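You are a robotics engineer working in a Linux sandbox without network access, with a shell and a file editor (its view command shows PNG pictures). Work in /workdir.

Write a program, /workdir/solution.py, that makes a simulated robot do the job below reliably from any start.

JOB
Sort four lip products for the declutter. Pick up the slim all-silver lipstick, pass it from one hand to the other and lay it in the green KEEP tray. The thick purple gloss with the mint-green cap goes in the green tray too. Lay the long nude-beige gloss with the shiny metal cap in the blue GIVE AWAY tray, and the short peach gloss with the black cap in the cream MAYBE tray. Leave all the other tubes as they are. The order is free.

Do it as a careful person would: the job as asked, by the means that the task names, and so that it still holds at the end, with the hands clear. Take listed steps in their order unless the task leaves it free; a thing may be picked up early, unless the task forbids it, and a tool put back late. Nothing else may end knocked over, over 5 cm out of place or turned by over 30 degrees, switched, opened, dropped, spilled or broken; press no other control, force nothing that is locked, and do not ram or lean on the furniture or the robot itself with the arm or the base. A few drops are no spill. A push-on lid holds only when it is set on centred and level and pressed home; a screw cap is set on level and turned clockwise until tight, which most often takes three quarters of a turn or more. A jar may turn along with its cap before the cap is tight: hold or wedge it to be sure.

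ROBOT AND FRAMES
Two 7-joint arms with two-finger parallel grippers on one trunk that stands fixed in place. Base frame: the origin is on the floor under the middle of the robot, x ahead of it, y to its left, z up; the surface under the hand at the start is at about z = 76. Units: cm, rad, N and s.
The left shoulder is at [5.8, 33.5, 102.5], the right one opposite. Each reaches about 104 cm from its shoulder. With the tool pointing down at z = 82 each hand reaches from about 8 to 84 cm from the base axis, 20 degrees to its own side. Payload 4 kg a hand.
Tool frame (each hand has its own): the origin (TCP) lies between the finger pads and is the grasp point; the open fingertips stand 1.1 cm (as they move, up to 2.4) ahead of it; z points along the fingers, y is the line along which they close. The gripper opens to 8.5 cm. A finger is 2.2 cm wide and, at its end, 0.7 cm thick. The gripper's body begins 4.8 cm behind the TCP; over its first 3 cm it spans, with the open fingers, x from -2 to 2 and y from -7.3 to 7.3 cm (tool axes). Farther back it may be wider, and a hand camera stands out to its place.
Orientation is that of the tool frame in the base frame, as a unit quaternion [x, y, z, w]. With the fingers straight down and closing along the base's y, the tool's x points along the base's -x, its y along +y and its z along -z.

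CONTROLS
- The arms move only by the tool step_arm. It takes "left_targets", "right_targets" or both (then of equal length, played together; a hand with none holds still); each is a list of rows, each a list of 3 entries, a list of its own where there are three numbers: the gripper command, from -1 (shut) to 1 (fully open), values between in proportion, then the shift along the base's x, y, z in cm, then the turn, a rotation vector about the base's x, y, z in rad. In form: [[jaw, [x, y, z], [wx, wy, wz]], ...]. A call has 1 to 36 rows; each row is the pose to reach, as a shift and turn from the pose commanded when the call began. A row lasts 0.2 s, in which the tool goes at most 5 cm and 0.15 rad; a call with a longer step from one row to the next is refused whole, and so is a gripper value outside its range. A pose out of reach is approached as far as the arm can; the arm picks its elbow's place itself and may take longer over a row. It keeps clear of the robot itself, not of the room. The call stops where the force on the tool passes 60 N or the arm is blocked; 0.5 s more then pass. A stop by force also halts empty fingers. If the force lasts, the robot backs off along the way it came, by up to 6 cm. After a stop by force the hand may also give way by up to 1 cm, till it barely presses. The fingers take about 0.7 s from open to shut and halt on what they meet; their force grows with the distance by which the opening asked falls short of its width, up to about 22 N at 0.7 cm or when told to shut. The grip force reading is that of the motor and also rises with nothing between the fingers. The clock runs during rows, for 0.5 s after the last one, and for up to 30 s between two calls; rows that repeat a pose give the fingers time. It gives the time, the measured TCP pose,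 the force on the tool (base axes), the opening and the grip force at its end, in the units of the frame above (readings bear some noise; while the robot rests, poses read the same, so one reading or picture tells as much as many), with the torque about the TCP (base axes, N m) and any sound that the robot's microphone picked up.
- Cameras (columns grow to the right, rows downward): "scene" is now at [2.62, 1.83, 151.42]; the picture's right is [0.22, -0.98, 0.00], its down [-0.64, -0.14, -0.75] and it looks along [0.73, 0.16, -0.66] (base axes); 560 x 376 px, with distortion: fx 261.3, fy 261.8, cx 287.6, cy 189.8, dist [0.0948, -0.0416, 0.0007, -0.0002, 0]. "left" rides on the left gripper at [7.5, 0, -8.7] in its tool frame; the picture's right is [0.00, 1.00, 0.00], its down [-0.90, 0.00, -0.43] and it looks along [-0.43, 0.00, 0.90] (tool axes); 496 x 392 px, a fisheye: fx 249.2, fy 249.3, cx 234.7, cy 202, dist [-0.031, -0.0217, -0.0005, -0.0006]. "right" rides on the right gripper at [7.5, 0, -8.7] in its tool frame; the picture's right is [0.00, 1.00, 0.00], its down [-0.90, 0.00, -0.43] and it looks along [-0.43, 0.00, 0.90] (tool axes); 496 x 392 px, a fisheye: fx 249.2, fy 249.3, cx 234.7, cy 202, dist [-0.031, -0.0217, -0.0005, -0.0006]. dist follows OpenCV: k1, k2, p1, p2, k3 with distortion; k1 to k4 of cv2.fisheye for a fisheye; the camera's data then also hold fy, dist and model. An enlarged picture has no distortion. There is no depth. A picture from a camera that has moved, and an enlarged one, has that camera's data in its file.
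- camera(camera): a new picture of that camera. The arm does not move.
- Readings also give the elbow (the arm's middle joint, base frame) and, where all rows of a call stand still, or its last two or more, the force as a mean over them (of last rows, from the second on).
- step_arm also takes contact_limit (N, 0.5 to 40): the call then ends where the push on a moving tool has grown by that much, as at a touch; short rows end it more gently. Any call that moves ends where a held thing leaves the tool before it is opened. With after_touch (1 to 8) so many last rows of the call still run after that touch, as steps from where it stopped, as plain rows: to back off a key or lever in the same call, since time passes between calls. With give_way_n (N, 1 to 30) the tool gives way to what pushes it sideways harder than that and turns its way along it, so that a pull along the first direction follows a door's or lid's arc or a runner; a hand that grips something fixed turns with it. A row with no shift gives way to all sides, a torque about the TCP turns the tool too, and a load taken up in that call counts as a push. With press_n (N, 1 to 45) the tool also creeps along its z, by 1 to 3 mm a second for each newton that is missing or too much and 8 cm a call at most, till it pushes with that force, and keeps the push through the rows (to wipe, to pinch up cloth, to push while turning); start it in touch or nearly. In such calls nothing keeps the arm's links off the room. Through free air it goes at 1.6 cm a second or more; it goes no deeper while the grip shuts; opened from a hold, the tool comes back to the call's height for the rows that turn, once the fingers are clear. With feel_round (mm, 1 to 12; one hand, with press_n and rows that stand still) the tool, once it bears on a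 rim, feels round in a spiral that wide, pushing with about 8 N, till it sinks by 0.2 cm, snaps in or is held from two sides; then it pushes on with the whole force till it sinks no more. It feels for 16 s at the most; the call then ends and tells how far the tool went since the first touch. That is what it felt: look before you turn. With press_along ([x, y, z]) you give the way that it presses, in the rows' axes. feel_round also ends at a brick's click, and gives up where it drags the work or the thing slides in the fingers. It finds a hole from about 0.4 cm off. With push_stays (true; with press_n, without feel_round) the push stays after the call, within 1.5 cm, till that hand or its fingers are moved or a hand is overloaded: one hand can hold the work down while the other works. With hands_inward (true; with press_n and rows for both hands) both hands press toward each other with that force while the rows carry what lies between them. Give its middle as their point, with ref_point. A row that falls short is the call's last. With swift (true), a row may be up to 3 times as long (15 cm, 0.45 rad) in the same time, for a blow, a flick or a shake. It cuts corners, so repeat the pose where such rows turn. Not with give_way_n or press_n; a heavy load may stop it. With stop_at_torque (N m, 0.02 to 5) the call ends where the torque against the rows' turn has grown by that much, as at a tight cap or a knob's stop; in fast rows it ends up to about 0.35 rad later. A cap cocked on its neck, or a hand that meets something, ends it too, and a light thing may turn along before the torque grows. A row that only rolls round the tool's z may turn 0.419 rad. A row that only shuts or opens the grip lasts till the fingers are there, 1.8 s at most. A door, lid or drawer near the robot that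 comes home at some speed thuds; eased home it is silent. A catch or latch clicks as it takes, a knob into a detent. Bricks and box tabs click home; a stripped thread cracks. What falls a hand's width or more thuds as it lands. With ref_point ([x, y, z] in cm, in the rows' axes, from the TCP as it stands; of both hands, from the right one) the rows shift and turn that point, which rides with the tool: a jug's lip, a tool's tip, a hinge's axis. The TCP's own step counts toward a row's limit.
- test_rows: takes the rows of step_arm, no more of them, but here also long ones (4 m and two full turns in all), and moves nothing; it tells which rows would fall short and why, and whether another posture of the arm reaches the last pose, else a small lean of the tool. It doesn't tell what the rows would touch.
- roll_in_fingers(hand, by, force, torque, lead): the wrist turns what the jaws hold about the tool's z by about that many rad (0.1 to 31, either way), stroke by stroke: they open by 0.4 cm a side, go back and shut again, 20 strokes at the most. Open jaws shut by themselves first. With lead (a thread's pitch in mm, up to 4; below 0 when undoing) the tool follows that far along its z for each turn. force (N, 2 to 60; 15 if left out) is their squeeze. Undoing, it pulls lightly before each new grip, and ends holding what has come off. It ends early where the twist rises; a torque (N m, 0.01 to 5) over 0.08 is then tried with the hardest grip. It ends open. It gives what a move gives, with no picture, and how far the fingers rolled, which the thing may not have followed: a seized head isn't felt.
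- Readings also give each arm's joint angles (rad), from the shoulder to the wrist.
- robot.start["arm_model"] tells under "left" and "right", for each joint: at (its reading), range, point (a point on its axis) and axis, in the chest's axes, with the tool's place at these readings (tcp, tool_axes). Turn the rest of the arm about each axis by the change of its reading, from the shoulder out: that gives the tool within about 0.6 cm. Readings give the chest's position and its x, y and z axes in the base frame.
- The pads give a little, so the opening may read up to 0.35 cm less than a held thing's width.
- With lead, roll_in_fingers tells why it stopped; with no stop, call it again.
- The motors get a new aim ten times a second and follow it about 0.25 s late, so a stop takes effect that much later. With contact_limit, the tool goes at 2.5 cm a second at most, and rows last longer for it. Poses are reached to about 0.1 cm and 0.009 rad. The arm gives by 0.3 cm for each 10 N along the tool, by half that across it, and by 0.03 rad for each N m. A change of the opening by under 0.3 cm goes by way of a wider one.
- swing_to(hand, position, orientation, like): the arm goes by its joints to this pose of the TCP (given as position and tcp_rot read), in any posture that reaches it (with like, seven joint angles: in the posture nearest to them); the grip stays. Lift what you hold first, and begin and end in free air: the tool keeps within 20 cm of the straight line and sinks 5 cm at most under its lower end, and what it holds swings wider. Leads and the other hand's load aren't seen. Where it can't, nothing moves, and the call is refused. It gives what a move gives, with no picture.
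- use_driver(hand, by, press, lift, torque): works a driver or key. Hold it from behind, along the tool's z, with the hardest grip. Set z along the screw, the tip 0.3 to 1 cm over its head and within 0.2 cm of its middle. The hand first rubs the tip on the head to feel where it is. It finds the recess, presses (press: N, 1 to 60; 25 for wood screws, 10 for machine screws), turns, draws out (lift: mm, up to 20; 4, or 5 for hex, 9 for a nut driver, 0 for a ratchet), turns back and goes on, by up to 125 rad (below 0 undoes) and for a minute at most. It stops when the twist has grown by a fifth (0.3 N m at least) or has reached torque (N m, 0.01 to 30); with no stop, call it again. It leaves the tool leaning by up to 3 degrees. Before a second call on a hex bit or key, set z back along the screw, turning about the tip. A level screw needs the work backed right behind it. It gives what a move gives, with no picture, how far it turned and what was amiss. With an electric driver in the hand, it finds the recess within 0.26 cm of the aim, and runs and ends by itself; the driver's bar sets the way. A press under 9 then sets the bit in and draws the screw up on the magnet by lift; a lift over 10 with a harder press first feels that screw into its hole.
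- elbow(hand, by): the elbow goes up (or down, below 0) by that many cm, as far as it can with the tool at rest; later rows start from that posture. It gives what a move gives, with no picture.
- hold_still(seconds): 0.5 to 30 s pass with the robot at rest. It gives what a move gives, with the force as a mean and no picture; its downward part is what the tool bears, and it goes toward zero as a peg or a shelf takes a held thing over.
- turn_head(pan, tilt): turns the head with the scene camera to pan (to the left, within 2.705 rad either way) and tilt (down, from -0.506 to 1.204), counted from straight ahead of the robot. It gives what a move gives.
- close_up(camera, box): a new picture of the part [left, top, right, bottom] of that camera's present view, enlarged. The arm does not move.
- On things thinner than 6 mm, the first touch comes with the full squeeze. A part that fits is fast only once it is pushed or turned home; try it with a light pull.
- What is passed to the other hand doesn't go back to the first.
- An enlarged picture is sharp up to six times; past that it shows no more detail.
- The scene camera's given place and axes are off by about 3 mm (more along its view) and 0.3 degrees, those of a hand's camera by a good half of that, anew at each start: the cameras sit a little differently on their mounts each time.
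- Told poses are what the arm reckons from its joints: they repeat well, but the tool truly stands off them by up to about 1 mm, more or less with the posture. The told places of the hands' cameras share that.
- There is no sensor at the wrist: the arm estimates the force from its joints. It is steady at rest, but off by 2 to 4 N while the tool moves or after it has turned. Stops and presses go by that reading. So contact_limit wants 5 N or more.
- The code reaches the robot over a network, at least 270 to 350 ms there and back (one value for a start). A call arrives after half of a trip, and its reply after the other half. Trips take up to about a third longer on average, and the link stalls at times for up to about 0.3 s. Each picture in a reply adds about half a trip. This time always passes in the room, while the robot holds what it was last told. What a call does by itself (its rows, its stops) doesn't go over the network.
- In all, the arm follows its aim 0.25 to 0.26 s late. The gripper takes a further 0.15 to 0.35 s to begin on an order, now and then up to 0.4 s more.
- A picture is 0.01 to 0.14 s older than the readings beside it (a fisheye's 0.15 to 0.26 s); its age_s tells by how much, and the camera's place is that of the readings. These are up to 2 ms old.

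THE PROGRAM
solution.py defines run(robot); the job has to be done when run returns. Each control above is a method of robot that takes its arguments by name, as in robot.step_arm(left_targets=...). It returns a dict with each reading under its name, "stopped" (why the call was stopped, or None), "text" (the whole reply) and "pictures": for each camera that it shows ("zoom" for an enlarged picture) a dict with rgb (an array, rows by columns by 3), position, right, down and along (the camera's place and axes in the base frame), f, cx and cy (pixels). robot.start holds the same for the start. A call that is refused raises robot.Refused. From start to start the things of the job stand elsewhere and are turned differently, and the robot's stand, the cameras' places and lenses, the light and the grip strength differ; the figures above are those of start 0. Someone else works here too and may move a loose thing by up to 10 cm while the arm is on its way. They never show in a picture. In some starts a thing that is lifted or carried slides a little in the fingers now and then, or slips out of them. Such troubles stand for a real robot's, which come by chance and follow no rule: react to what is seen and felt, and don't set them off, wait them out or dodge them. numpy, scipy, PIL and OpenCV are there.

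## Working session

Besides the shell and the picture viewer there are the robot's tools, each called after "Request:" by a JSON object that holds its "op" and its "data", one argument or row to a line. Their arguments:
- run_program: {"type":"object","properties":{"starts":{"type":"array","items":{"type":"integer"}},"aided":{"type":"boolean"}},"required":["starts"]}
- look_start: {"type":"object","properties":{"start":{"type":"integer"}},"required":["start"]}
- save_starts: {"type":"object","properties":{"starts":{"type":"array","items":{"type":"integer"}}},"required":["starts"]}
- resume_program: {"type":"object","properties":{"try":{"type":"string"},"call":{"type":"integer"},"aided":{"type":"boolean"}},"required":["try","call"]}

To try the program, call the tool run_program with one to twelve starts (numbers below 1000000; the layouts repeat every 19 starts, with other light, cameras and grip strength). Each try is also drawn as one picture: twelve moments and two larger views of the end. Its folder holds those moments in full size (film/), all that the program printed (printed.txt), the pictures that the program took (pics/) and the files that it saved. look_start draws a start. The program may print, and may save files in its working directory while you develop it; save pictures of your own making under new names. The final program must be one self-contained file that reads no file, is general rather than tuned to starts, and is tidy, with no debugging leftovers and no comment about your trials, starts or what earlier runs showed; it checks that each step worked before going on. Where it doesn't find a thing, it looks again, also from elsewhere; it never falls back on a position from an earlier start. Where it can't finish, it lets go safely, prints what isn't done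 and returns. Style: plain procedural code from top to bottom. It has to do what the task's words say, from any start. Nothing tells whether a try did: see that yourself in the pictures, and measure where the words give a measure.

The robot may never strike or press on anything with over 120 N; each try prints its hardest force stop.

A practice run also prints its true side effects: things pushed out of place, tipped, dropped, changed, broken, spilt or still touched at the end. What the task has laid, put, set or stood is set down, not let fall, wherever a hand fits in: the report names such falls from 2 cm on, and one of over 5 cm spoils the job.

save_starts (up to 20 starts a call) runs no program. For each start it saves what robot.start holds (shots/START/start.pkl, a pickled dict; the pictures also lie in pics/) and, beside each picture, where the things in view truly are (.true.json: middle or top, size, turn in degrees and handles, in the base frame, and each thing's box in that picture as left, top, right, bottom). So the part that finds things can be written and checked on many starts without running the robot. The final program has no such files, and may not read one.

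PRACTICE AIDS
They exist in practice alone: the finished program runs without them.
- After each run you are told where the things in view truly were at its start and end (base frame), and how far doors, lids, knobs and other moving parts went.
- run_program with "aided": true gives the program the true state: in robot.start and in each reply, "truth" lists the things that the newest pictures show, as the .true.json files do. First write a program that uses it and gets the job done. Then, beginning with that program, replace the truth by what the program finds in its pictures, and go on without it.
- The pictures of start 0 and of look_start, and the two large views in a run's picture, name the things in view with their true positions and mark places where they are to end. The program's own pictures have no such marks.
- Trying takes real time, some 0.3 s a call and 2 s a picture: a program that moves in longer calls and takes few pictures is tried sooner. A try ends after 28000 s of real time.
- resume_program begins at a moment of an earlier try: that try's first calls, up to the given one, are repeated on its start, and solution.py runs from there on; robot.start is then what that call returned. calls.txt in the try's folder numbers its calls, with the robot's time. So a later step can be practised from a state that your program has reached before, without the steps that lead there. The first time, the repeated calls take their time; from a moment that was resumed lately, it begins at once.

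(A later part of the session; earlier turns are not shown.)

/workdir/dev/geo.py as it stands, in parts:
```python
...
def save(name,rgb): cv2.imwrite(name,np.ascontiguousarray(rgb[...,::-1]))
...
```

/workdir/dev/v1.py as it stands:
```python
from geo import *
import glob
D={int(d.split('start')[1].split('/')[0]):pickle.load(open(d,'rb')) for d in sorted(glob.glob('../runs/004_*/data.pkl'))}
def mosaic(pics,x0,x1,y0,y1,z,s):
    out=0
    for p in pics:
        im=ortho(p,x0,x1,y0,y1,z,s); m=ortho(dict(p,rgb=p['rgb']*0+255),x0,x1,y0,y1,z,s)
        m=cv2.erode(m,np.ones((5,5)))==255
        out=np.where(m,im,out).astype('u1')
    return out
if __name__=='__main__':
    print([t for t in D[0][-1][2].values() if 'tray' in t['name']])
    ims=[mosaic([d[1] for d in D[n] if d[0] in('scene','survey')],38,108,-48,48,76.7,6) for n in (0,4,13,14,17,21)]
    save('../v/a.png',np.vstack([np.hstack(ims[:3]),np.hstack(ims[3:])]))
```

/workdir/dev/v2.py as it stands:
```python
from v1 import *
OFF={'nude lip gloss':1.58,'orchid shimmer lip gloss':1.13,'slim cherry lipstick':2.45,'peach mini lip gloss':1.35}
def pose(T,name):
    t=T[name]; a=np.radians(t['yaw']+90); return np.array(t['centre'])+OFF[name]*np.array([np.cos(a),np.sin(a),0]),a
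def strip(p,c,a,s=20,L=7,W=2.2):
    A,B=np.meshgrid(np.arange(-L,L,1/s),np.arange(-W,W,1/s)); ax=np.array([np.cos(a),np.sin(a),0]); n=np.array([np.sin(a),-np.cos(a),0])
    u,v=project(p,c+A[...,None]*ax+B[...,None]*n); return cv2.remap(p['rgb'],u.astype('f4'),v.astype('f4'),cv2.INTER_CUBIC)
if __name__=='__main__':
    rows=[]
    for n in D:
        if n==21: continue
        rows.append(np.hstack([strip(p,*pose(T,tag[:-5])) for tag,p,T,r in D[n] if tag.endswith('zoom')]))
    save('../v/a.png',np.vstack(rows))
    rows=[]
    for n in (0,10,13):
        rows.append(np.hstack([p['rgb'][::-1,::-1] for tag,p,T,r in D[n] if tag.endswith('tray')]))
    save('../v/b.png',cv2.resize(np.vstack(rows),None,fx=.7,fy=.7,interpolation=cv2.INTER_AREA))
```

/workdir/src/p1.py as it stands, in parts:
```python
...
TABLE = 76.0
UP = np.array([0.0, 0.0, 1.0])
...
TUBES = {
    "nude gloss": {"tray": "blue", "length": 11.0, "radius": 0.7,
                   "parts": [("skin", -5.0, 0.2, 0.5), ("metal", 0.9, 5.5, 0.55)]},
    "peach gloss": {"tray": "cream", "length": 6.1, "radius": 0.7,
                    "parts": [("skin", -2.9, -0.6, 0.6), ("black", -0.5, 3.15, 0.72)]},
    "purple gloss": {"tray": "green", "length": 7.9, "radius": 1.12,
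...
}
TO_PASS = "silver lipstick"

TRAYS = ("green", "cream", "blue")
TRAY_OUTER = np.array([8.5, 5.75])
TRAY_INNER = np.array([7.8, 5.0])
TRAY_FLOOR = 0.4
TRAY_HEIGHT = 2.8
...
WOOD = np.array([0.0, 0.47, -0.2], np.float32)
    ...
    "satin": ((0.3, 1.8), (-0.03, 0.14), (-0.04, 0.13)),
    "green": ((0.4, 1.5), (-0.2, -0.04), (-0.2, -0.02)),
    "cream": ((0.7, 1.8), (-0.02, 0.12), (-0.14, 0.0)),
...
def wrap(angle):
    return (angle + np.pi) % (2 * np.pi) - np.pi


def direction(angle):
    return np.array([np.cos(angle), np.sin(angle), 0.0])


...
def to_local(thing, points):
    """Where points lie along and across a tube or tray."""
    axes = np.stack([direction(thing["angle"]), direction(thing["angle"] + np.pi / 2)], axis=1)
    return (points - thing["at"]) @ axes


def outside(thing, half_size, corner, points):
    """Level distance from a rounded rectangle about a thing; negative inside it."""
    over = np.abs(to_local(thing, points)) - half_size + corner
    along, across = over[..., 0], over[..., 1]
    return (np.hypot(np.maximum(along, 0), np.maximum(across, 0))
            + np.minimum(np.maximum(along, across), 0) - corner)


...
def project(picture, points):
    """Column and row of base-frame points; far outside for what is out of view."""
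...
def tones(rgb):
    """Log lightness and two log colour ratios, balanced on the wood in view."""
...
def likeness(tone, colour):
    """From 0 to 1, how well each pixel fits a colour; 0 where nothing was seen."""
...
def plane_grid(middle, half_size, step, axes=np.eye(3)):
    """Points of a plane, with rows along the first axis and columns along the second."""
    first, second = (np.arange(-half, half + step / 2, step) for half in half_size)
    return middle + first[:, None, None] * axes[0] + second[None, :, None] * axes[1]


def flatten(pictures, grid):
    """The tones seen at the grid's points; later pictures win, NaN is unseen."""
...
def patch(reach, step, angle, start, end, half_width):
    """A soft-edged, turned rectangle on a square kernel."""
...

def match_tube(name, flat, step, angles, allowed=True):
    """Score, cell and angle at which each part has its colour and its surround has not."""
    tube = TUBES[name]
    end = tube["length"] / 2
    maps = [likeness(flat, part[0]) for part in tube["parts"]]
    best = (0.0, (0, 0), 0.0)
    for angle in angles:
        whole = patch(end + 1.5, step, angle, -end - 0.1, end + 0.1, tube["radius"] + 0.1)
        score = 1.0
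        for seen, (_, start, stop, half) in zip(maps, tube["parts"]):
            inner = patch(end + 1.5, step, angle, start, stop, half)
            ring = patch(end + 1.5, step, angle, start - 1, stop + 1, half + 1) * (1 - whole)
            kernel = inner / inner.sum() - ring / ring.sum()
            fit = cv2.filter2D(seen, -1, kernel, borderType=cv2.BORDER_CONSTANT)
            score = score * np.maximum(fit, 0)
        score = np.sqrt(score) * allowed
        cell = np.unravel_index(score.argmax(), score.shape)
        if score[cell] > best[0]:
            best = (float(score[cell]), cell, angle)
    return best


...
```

View /workdir/v/a.png

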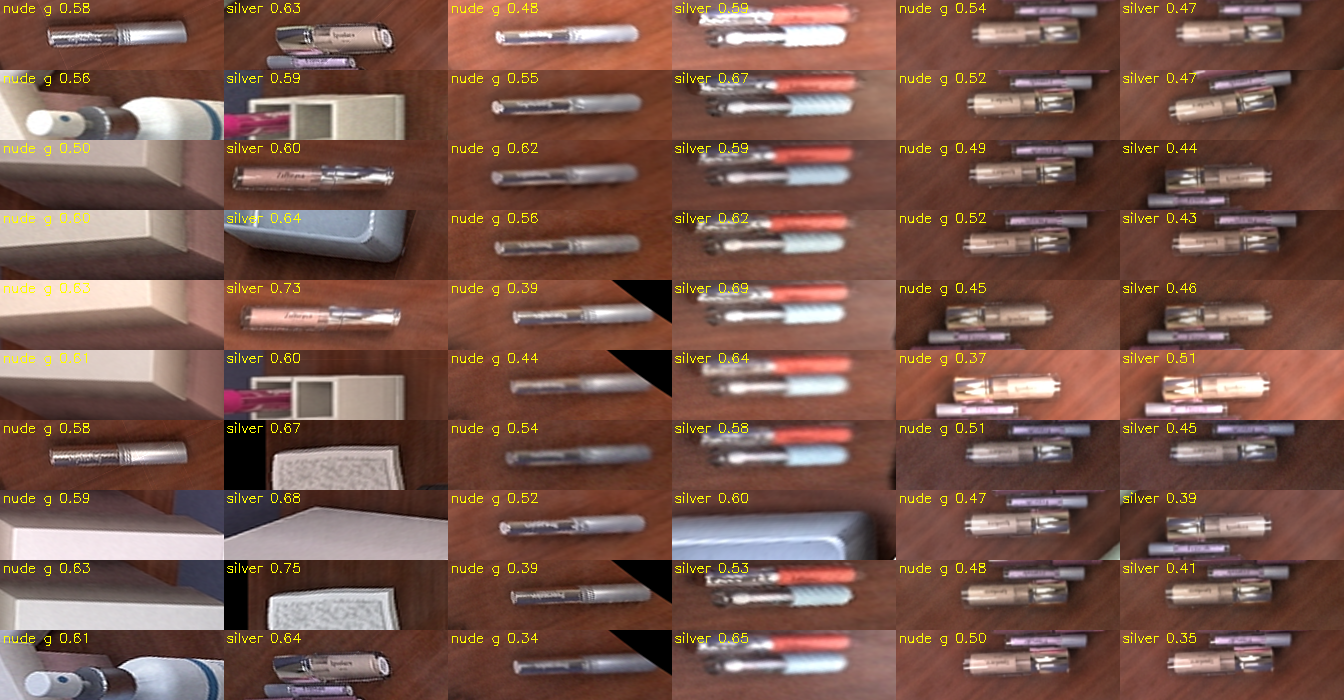

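```bash
cd /workdir/src; python3 - <<'E'
s=open('p1.py').read()
s=s[:s.index('def match_tube')]
s=s.replace('''TO_PASS = "silver lipstick"
''','''LOOKALIKES = [
    {"length": 7.6, "radius": 0.95,
     "parts": [("skin", -3.4, 0.8, 0.7), ("metal", 1.1, 3.8, 0.8)]},
    {"length": 8.7, "radius": 0.7,
     "parts": [("metal", -3.8, -0.4, 0.3), ("sky", 0.4, 4.35, 0.65)]},
]
TO_PASS = "silver lipstick"
LEAST_MATCH = 0.42
''').replace('''    "green": ((0.4''','''    "sky": ((0.5, 1.8), (-0.25, -0.02), (-0.03, 0.14)),
    "green": ((0.4''')
s+='''def match_shape(shape, flat, step, angles):
    """Per cell, the best score and its angle: each part has its colour, its surround has not."""
    end = shape["length"] / 2
    reach = np.hypot(end + 1, shape["radius"] + 1)
    maps = [likeness(flat, part[0]) for part in shape["parts"]]
    best = np.zeros(flat.shape[:2])
    best_angle = np.zeros(flat.shape[:2])
    for angle in angles:
        whole = patch(reach, step, angle, -end - 0.1, end + 0.1, shape["radius"] + 0.1)
        score = 1.0
        for seen, (_, start, stop, half) in zip(maps, shape["parts"]):
            inner = patch(reach, step, angle, start, stop, half)
            ring = patch(reach, step, angle, start - 1, stop + 1, half + 1) * (1 - whole)
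            kernel = inner / inner.sum() - ring / ring.sum()
            fit = cv2.filter2D(seen, -1, kernel, borderType=cv2.BORDER_CONSTANT)
            score = score * np.maximum(fit, 0)
        best_angle[score > best] = angle
        best = np.maximum(best, score)
    return best ** (1 / len(maps)), best_angle


def peak(scores):
    return np.unravel_index(scores.argmax(), scores.shape)


def fit_tube(shape, pictures, at, angle):
    """The exact place of a tube that lies about at the given place and angle."""
    axes = [direction(angle), direction(angle + np.pi / 2)]
    grid = plane_grid(at, (9, 3.5), 0.08, axes)
    scores, turns = match_shape(shape, flatten(pictures, grid), 0.08, np.radians(range(-6, 7)))
    near = outside({"at": at, "angle": angle}, (2.2, 0.6), 0, grid) < 0
    cell = peak(scores * near)
    return {"at": grid[cell], "angle": angle + turns[cell], "score": scores[cell] * near[cell]}


def is_really(tube, pictures):
    """Whether a match is slim, is whole and fits no other kind of tube better."""
    shape = TUBES[tube["name"]]
    axes = [direction(tube["angle"]), direction(tube["angle"] + np.pi / 2)]
    grid = plane_grid(tube["at"], (6, 4.5), 0.1, axes)
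    flat = flatten(pictures, grid)
    along, across = np.moveaxis(to_local(tube, grid), 2, 0)
    for colour, start, stop, half in shape["parts"]:
        seen = likeness(flat, colour)
        for low, high in ((start, (start + stop) / 2), ((start + stop) / 2, stop)):
            stretch = (along > low) & (along < high)
            beside = [stretch & (sign * across > shape["radius"] + 0.2) for sign in (1, -1)]
            within = seen[stretch & (np.abs(across) < half)].mean()
            if within - max(seen[flank].mean() for flank in beside) < 0.22:
                return False
    rivals = [other for other in [*TUBES.values(), *LOOKALIKES] if other is not shape]
    return all(fit_tube(rival, pictures, tube["at"], tube["angle"] + flip)["score"] < tube["score"]
               for rival in rivals for flip in (0, np.pi))


def floor_under(trays, point):
    """Height of the table, or of a tray's floor, under a point."""
    in_tray = any(outside(tray, TRAY_INNER, 1.0, point) < 0.3 for tray in trays.values())
    return TABLE + TRAY_FLOOR * in_tray


def find_tube(name, pictures, trays, middle, half_size):
    """The named tube, if it lies in the level area about middle; else None."""
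    shape = TUBES[name]
    grid = plane_grid(np.append(middle[:2], TABLE + shape["radius"]), np.add(half_size, 5), 0.25)
    scores, angles = match_shape(shape, flatten(pictures, grid), 0.25, np.radians(range(0, 360, 6)))
    for _ in range(12):
        cell = peak(scores)
        if scores[cell] < 0.85 * LEAST_MATCH:
            break
        at = np.append(grid[cell][:2], floor_under(trays, grid[cell]) + shape["radius"])
        tube = dict(fit_tube(shape, pictures, at, angles[cell]), name=name)
        if tube["score"] > LEAST_MATCH and is_really(tube, pictures):
            return tube
        scores[outside({"at": at, "angle": angles[cell]}, (5, 1.2), 0, grid) < 0] = 0
    return None


def outside_outline(tray, eye, points):
    """Distance of level points from the outline that a tray has, seen from eye."""
    distances = []
    for level in (0.2, TRAY_HEIGHT / 2, TRAY_HEIGHT - 0.2):
        behind = eye + (points - eye) * (TABLE + level - eye[2]) / (points[..., 2:] - eye[2])
        taper = 0.12 * (TRAY_HEIGHT - level)
        distances.append(outside(tray, TRAY_OUTER - taper, 1.5, behind))
    return np.min(distances, axis=0)


def fit_tray(guess, pictures):
    """The exact place of a tray near a guess, or None if no tray's outline is there."""
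    eye = np.asarray(pictures[0]["position"])
    grid = plane_grid(guess["at"] + 1.4 * UP, (15, 15), 0.25)
    flat = flatten(pictures, grid)
    pale, wood = likeness(flat, "pale"), likeness(flat, "wood")

    def shifted(change):
        return {"at": guess["at"] + [change[0], change[1], 0],
                "angle": guess["angle"] + change[2] / 8}

    def misfit(change):
        covered = np.clip(0.5 - outside_outline(shifted(change), eye, grid) / 0.6, 0, 1)
        return np.sum(covered * (wood - pale))

    simplex = np.vstack([np.zeros(3), np.eye(3)])
    change = minimize(misfit, simplex[0], method="Nelder-Mead",
                      options={"initial_simplex": simplex, "xatol": 0.03, "fatol": 0.5}).x
    distance = outside_outline(shifted(change), eye, grid)
    within, around = distance < -0.4, (distance > 0.4) & (distance < 1.2)
    if (np.abs(change).max() > 4 or wood[within].mean() > 0.08
            or pale[within].mean() < 0.3 or pale[around].mean() > 0.3):
        return None
    return shifted(change)


def find_tray(colour, pictures, middle, half_size):
    """The tray of that colour, if it stands in the area about middle; else None."""
    grid = plane_grid(np.append(middle[:2], TABLE + TRAY_HEIGHT / 2), np.add(half_size, 10), 0.5)
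    length, width = TRAY_OUTER + 0.7
    shape = {"length": 2 * length, "radius": width, "parts": [(colour, -length, length, width)]}
    scores, angles = match_shape(shape, flatten(pictures, grid), 0.5, np.radians(range(0, 180, 10)))
    for _ in range(4):
        cell = peak(scores)
        if scores[cell] < LEAST_MATCH:
            break
        tray = fit_tray({"at": np.append(grid[cell][:2], TABLE), "angle": angles[cell]}, pictures)
        if tray:
            return tray
        scores[np.linalg.norm(grid - grid[cell], axis=2) < 8] = 0
    return None


def clutter_map(pictures, trays, middle, half_size, step, without=None):
    """Signed distance to whatever is not wood, a tray or the tube given as without."""
    eye = np.asarray(pictures[0]["position"])
    grid = plane_grid(np.append(middle[:2], TABLE + 0.7), half_size, step)
    flat = flatten(pictures, grid)
    reddish = flat[..., 1] + flat[..., 2] > 0.45
    taken = ((likeness(flat, "wood") < 0.3) | reddish) & ~np.isnan(flat[..., 0])
    for tray in trays.values():
        taken &= outside_outline(tray, eye, grid) > 0.6
    if without:
        shape = TUBES[without["name"]]
        level = eye + (grid - eye) * (without["at"][2] - eye[2]) / (grid[0, 0, 2] - eye[2])
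        size = (shape["length"] / 2 + shape["radius"] * 0.6, shape["radius"] * 1.15)
        taken &= outside(without, size, 0, level) > 0
    speck = np.ones((2 * round(0.2 / step) + 1,) * 2, np.uint8)
    taken = cv2.morphologyEx(taken.astype(np.uint8), cv2.MORPH_OPEN, speck)
    distance = (cv2.distanceTransform(1 - taken, cv2.DIST_L2, cv2.DIST_MASK_PRECISE)
                - cv2.distanceTransform(taken, cv2.DIST_L2, cv2.DIST_MASK_PRECISE))
    return {"distance": np.minimum(distance * step, 20), "corner": grid[0, 0], "step": step,
            "eye": eye}


def clutter_distance(clutter, points):
    """Level distance of points from the clutter; large beyond the map."""
    cell = np.rint((points[..., :2] - clutter["corner"][:2]) / clutter["step"]).astype(int)
    held_in = np.clip(cell, 0, np.subtract(clutter["distance"].shape, 1))
    distance = clutter["distance"][held_in[..., 0], held_in[..., 1]]
    return np.where((cell == held_in).all(axis=-1), distance, 20.0)
'''
open('p1.py','w').write(s)
E
cd ../dev; cat > t3.py <<'E'
import sys,time; sys.path.insert(0,'../src')
from v2 import D,pose,save,mosaic
from p1 import *
np.set_printoptions(precision=2,suppress=True,linewidth=200)
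NAME={'nude gloss':'nude lip gloss','purple gloss':'orchid shimmer lip gloss','silver lipstick':'slim cherry lipstick','peach gloss':'peach mini lip gloss'}
TR={'green':'keep tray','cream':'maybe tray','blue':'give away tray'}
ims=[];ims2=[]
def err(f,t): return None if f is None else np.r_[(f['at']-t['top'])[:2],np.degrees(wrap(2*(f['angle']-np.radians(t['yaw'])))/2)]
def show(pics,cl):
    h,w=cl['distance'].shape; c=cl['corner']; st=cl['step']
    im=mosaic(pics,c[0]-st/2,c[0]+(h-1)*st,c[1]-st/2,c[1]+(w-1)*st,76.7,1/st); m=(cl['distance']<=0)[::-1,::-1].astype('u1')
    cv2.drawContours(im,cv2.findContours(m,cv2.RETR_LIST,1)[0],-1,(0,255,0),1); return im
for n in D:
    if n==21: continue
    for d in D[n]: d[1]['tone']=tones(d[1]['rgb'])
    pics=[d[1] for d in D[n] if d[0] in('scene','survey')]; T=D[n][4][2]; mid=np.array([70,0,76.])
    trays={c:find_tray(c,pics,mid,(36,50)) for c in TR}
    grid=plane_grid(mid+[0,0,1.4],(46,60),.5); sc=[]
    for c in TR:
        s,_=match_shape({"length":18.4,"radius":6.45,"parts":[(c,-9.2,9.2,6.45)]},flatten(pics,grid),.5,np.radians(range(0,180,10))); far=np.linalg.norm(grid-T[TR[c]]['top'],axis=2)>9
        sc+=[s[~far].max(),s[far].max()]
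    print(n,*[err(trays[c],T[TR[c]]) for c in TR],np.array(sc),'| hand',*[err(fit_tray(trays[c],[d[1] for d in D[n] if d[0]==TR[c]]),T[TR[c]]) for c in TR])
    ims.append(show(pics,clutter_map(pics,trays,mid,(40,56),.25)))
    for name in TUBES:
        c,a=pose(T,NAME[name]); f=find_tube(name,pics,trays,mid,(36,50))
        if f is None or np.linalg.norm(f['at']-c)>1.5: print('  BAD',name,f)
        # hide it: nothing else may be taken for it
        hid=[]
        for p in pics:
            t=p['tone'].copy(); u,v=project(p,c+np.outer([-1,1],direction(a))*TUBES[name]['length']/2)
            if abs(u).max()<3000: cv2.line(t,(int(u[0]),int(v[0])),(int(u[1]),int(v[1])),WOOD.tolist(),int(p['f']/30))
            hid.append(dict(p,tone=t))
        f=find_tube(name,hid,trays,mid,(36,50))
        if f: print('  FALSE',f)
        for tag,p,T,r in D[n]:
            if tag in(NAME[name]+' high',NAME[name]+' low'):
                f=find_tube(name,[p],trays,c,(11,11))
                if f is None or np.linalg.norm(f['at']-c)>.7: print('  BAD',tag,f)
                elif n in(0,14) and 'high' in tag: ims2.append(show([p],clutter_map([p],trays,c,(9,9),.1,f)))
save('../v/a.png',np.vstack([np.hstack(ims[:3]),np.hstack(ims[4:7])]))
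save('../v/b.png',cv2.resize(np.vstack([np.hstack(ims2[:5]),np.hstack(ims2[5:10])]),None,fx=1.4,fy=1.4))
E
time python3 t3.py
```

```text
0 [0.74 0.12 0.25] [0.86 0.2  0.15] [0.98 0.   0.22] [0.79 0.24 0.78 0.56 0.8  0.31] | hand [ 0.04  0.15 -0.18] [0.14 0.19 0.83] [ 0.24 -0.16 -0.23]
  BAD silver lipstick {'at': array([ 67.89, -54.27,  76.62]), 'angle': np.float64(6.178465552059927), 'score': np.float64(0.7219440146479156), 'name': 'silver lipstick'}
  FALSE {'at': array([ 67.89, -54.27,  76.62]), 'angle': np.float64(6.178465552059927), 'score': np.float64(0.7219440146479156), 'name': 'silver lipstick'}
  BAD slim cherry lipstick low None
  BAD slim cherry lipstick low None
1 [ 0.51 -0.25  0.5 ] [ 0.44 -0.43 -0.21] [ 0.51 -0.56  0.66] [0.73 0.37 0.74 0.52 0.79 0.36] | hand [ 0.03 -0.18  1.18] [-0.04 -0.16  0.46] [ 0.18  0.26 -0.36]
  BAD silver lipstick {'at': array([ 52.88, -39.24,  76.62]), 'angle': np.float64(2.9321531433504737), 'score': np.float64(0.560134762786799), 'name': 'silver lipstick'}
  FALSE {'at': array([ 52.88, -39.24,  76.62]), 'angle': np.float64(2.9321531433504737), 'score': np.float64(0.560134762786799), 'name': 'silver lipstick'}
10 [ 0.85 -0.03  0.53] [ 0.66 -0.15 -0.25] [ 0.66 -0.43  0.96] [0.64 0.36 0.74 0.55 0.77 0.57] | hand [ 0.11  0.05 -0.16] [0.15 0.03 0.74] [ 0.03  0.   -0.07]
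  FALSE {'at': array([ 88.31, -44.44,  76.62]), 'angle': np.float64(2.722713633111154), 'score': np.float64(0.5572149158521513), 'name': 'silver lipstick'}
11 [ 0.05 -0.09  0.42] [-0.04 -0.06 -0.32] [-0.1  -0.17  0.01] [0.72 0.15 0.71 0.57 0.82 0.53] | hand [ 0.12 -0.01  0.46] [ 0.16 -0.04  0.45] [ 0.26 -0.16  0.02]
  FALSE {'at': array([ 83.17, -21.13,  77.02]), 'angle': np.float64(3.420845333908886), 'score': np.float64(0.6595376858084314), 'name': 'silver lipstick'}
13 [-0.23 -1.03 -0.27] [-0.33 -0.93  0.29] [-0.35 -0.89  0.35] [0.77 0.44 0.75 0.65 0.76 0.55] | hand [0.11 0.07 0.73] [0.16 0.12 0.18] [0.12 0.05 0.89]
  FALSE {'at': array([ 87.67, -50.17,  76.7 ]), 'angle': np.float64(2.6878070480712672), 'score': np.float64(0.5649917039430941), 'name': 'nude gloss'}
14 [ 0.16  0.06 -0.51] [ 0.12  0.12 -0.09] [ 0.11  0.1  -0.68] [0.8  0.38 0.7  0.58 0.82 0.51] | hand [ 0.07  0.14 -0.21] [-0.02  0.08 -0.14] [ 0.04  0.11 -0.35]
  FALSE {'at': array([ 52.65, -43.42,  76.62]), 'angle': np.float64(2.9146998508305306), 'score': np.float64(0.5518564321779217), 'name': 'silver lipstick'}
17 [ 0.68 -0.45 -0.18] [ 0.56 -0.43 -0.21] [ 0.57 -0.39 -0.45] [0.74 0.33 0.77 0.51 0.74 0.56] | hand [0.27 0.19 1.04] [0.28 0.05 1.11] [0.45 0.04 0.49]
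  FALSE {'at': array([ 85.63, -49.27,  76.7 ]), 'angle': np.float64(2.5656340004316642), 'score': np.float64(0.4950309542889913), 'name': 'nude gloss'}
  FALSE {'at': array([ 80.21, -21.68,  77.02]), 'angle': np.float64(4.520402762665313), 'score': np.float64(0.5833166636628301), 'name': 'silver lipstick'}
24 [ 0.38  0.19 -0.18] [ 0.3   0.23 -0.21] [ 0.23  0.29 -0.24] [0.77 0.37 0.68 0.59 0.76 0.45] | hand [ 0.06 -0.1   0.84] [ 0.01 -0.14 -0.09] [ 0.03 -0.14  0.35]
  FALSE {'at': array([71.06, 21.09, 77.02]), 'angle': np.float64(1.4835298641951802), 'score': np.float64(0.6584300207610372), 'name': 'silver lipstick'}
25 [-0.26 -0.39  0.04] [-0.14 -0.27  0.39] [ 0.14 -0.43  0.29] [0.76 0.3  0.8  0.52 0.8  0.53] | hand [0.14 0.18 0.8 ] [ 0.21  0.2  -0.17] [-0.09  0.1  -0.4 ]
4 [0.04 0.78 0.35] [0.3  0.78 0.31] [0.54 0.82 1.18] [0.82 0.34 0.9  0.51 0.8  0.39] | hand [ 0.17 -0.06 -0.52] [ 0.18 -0.08 -0.57] [ 0.22 -0.06 -0.07]
  FALSE {'at': array([ 67.64, -53.44,  76.62]), 'angle': np.float64(6.178465552059927), 'score': np.float64(0.7166838595819401), 'name': 'silver lipstick'}
real	5m14.350s
user	5m13.400s
sys	0m1.719s
```

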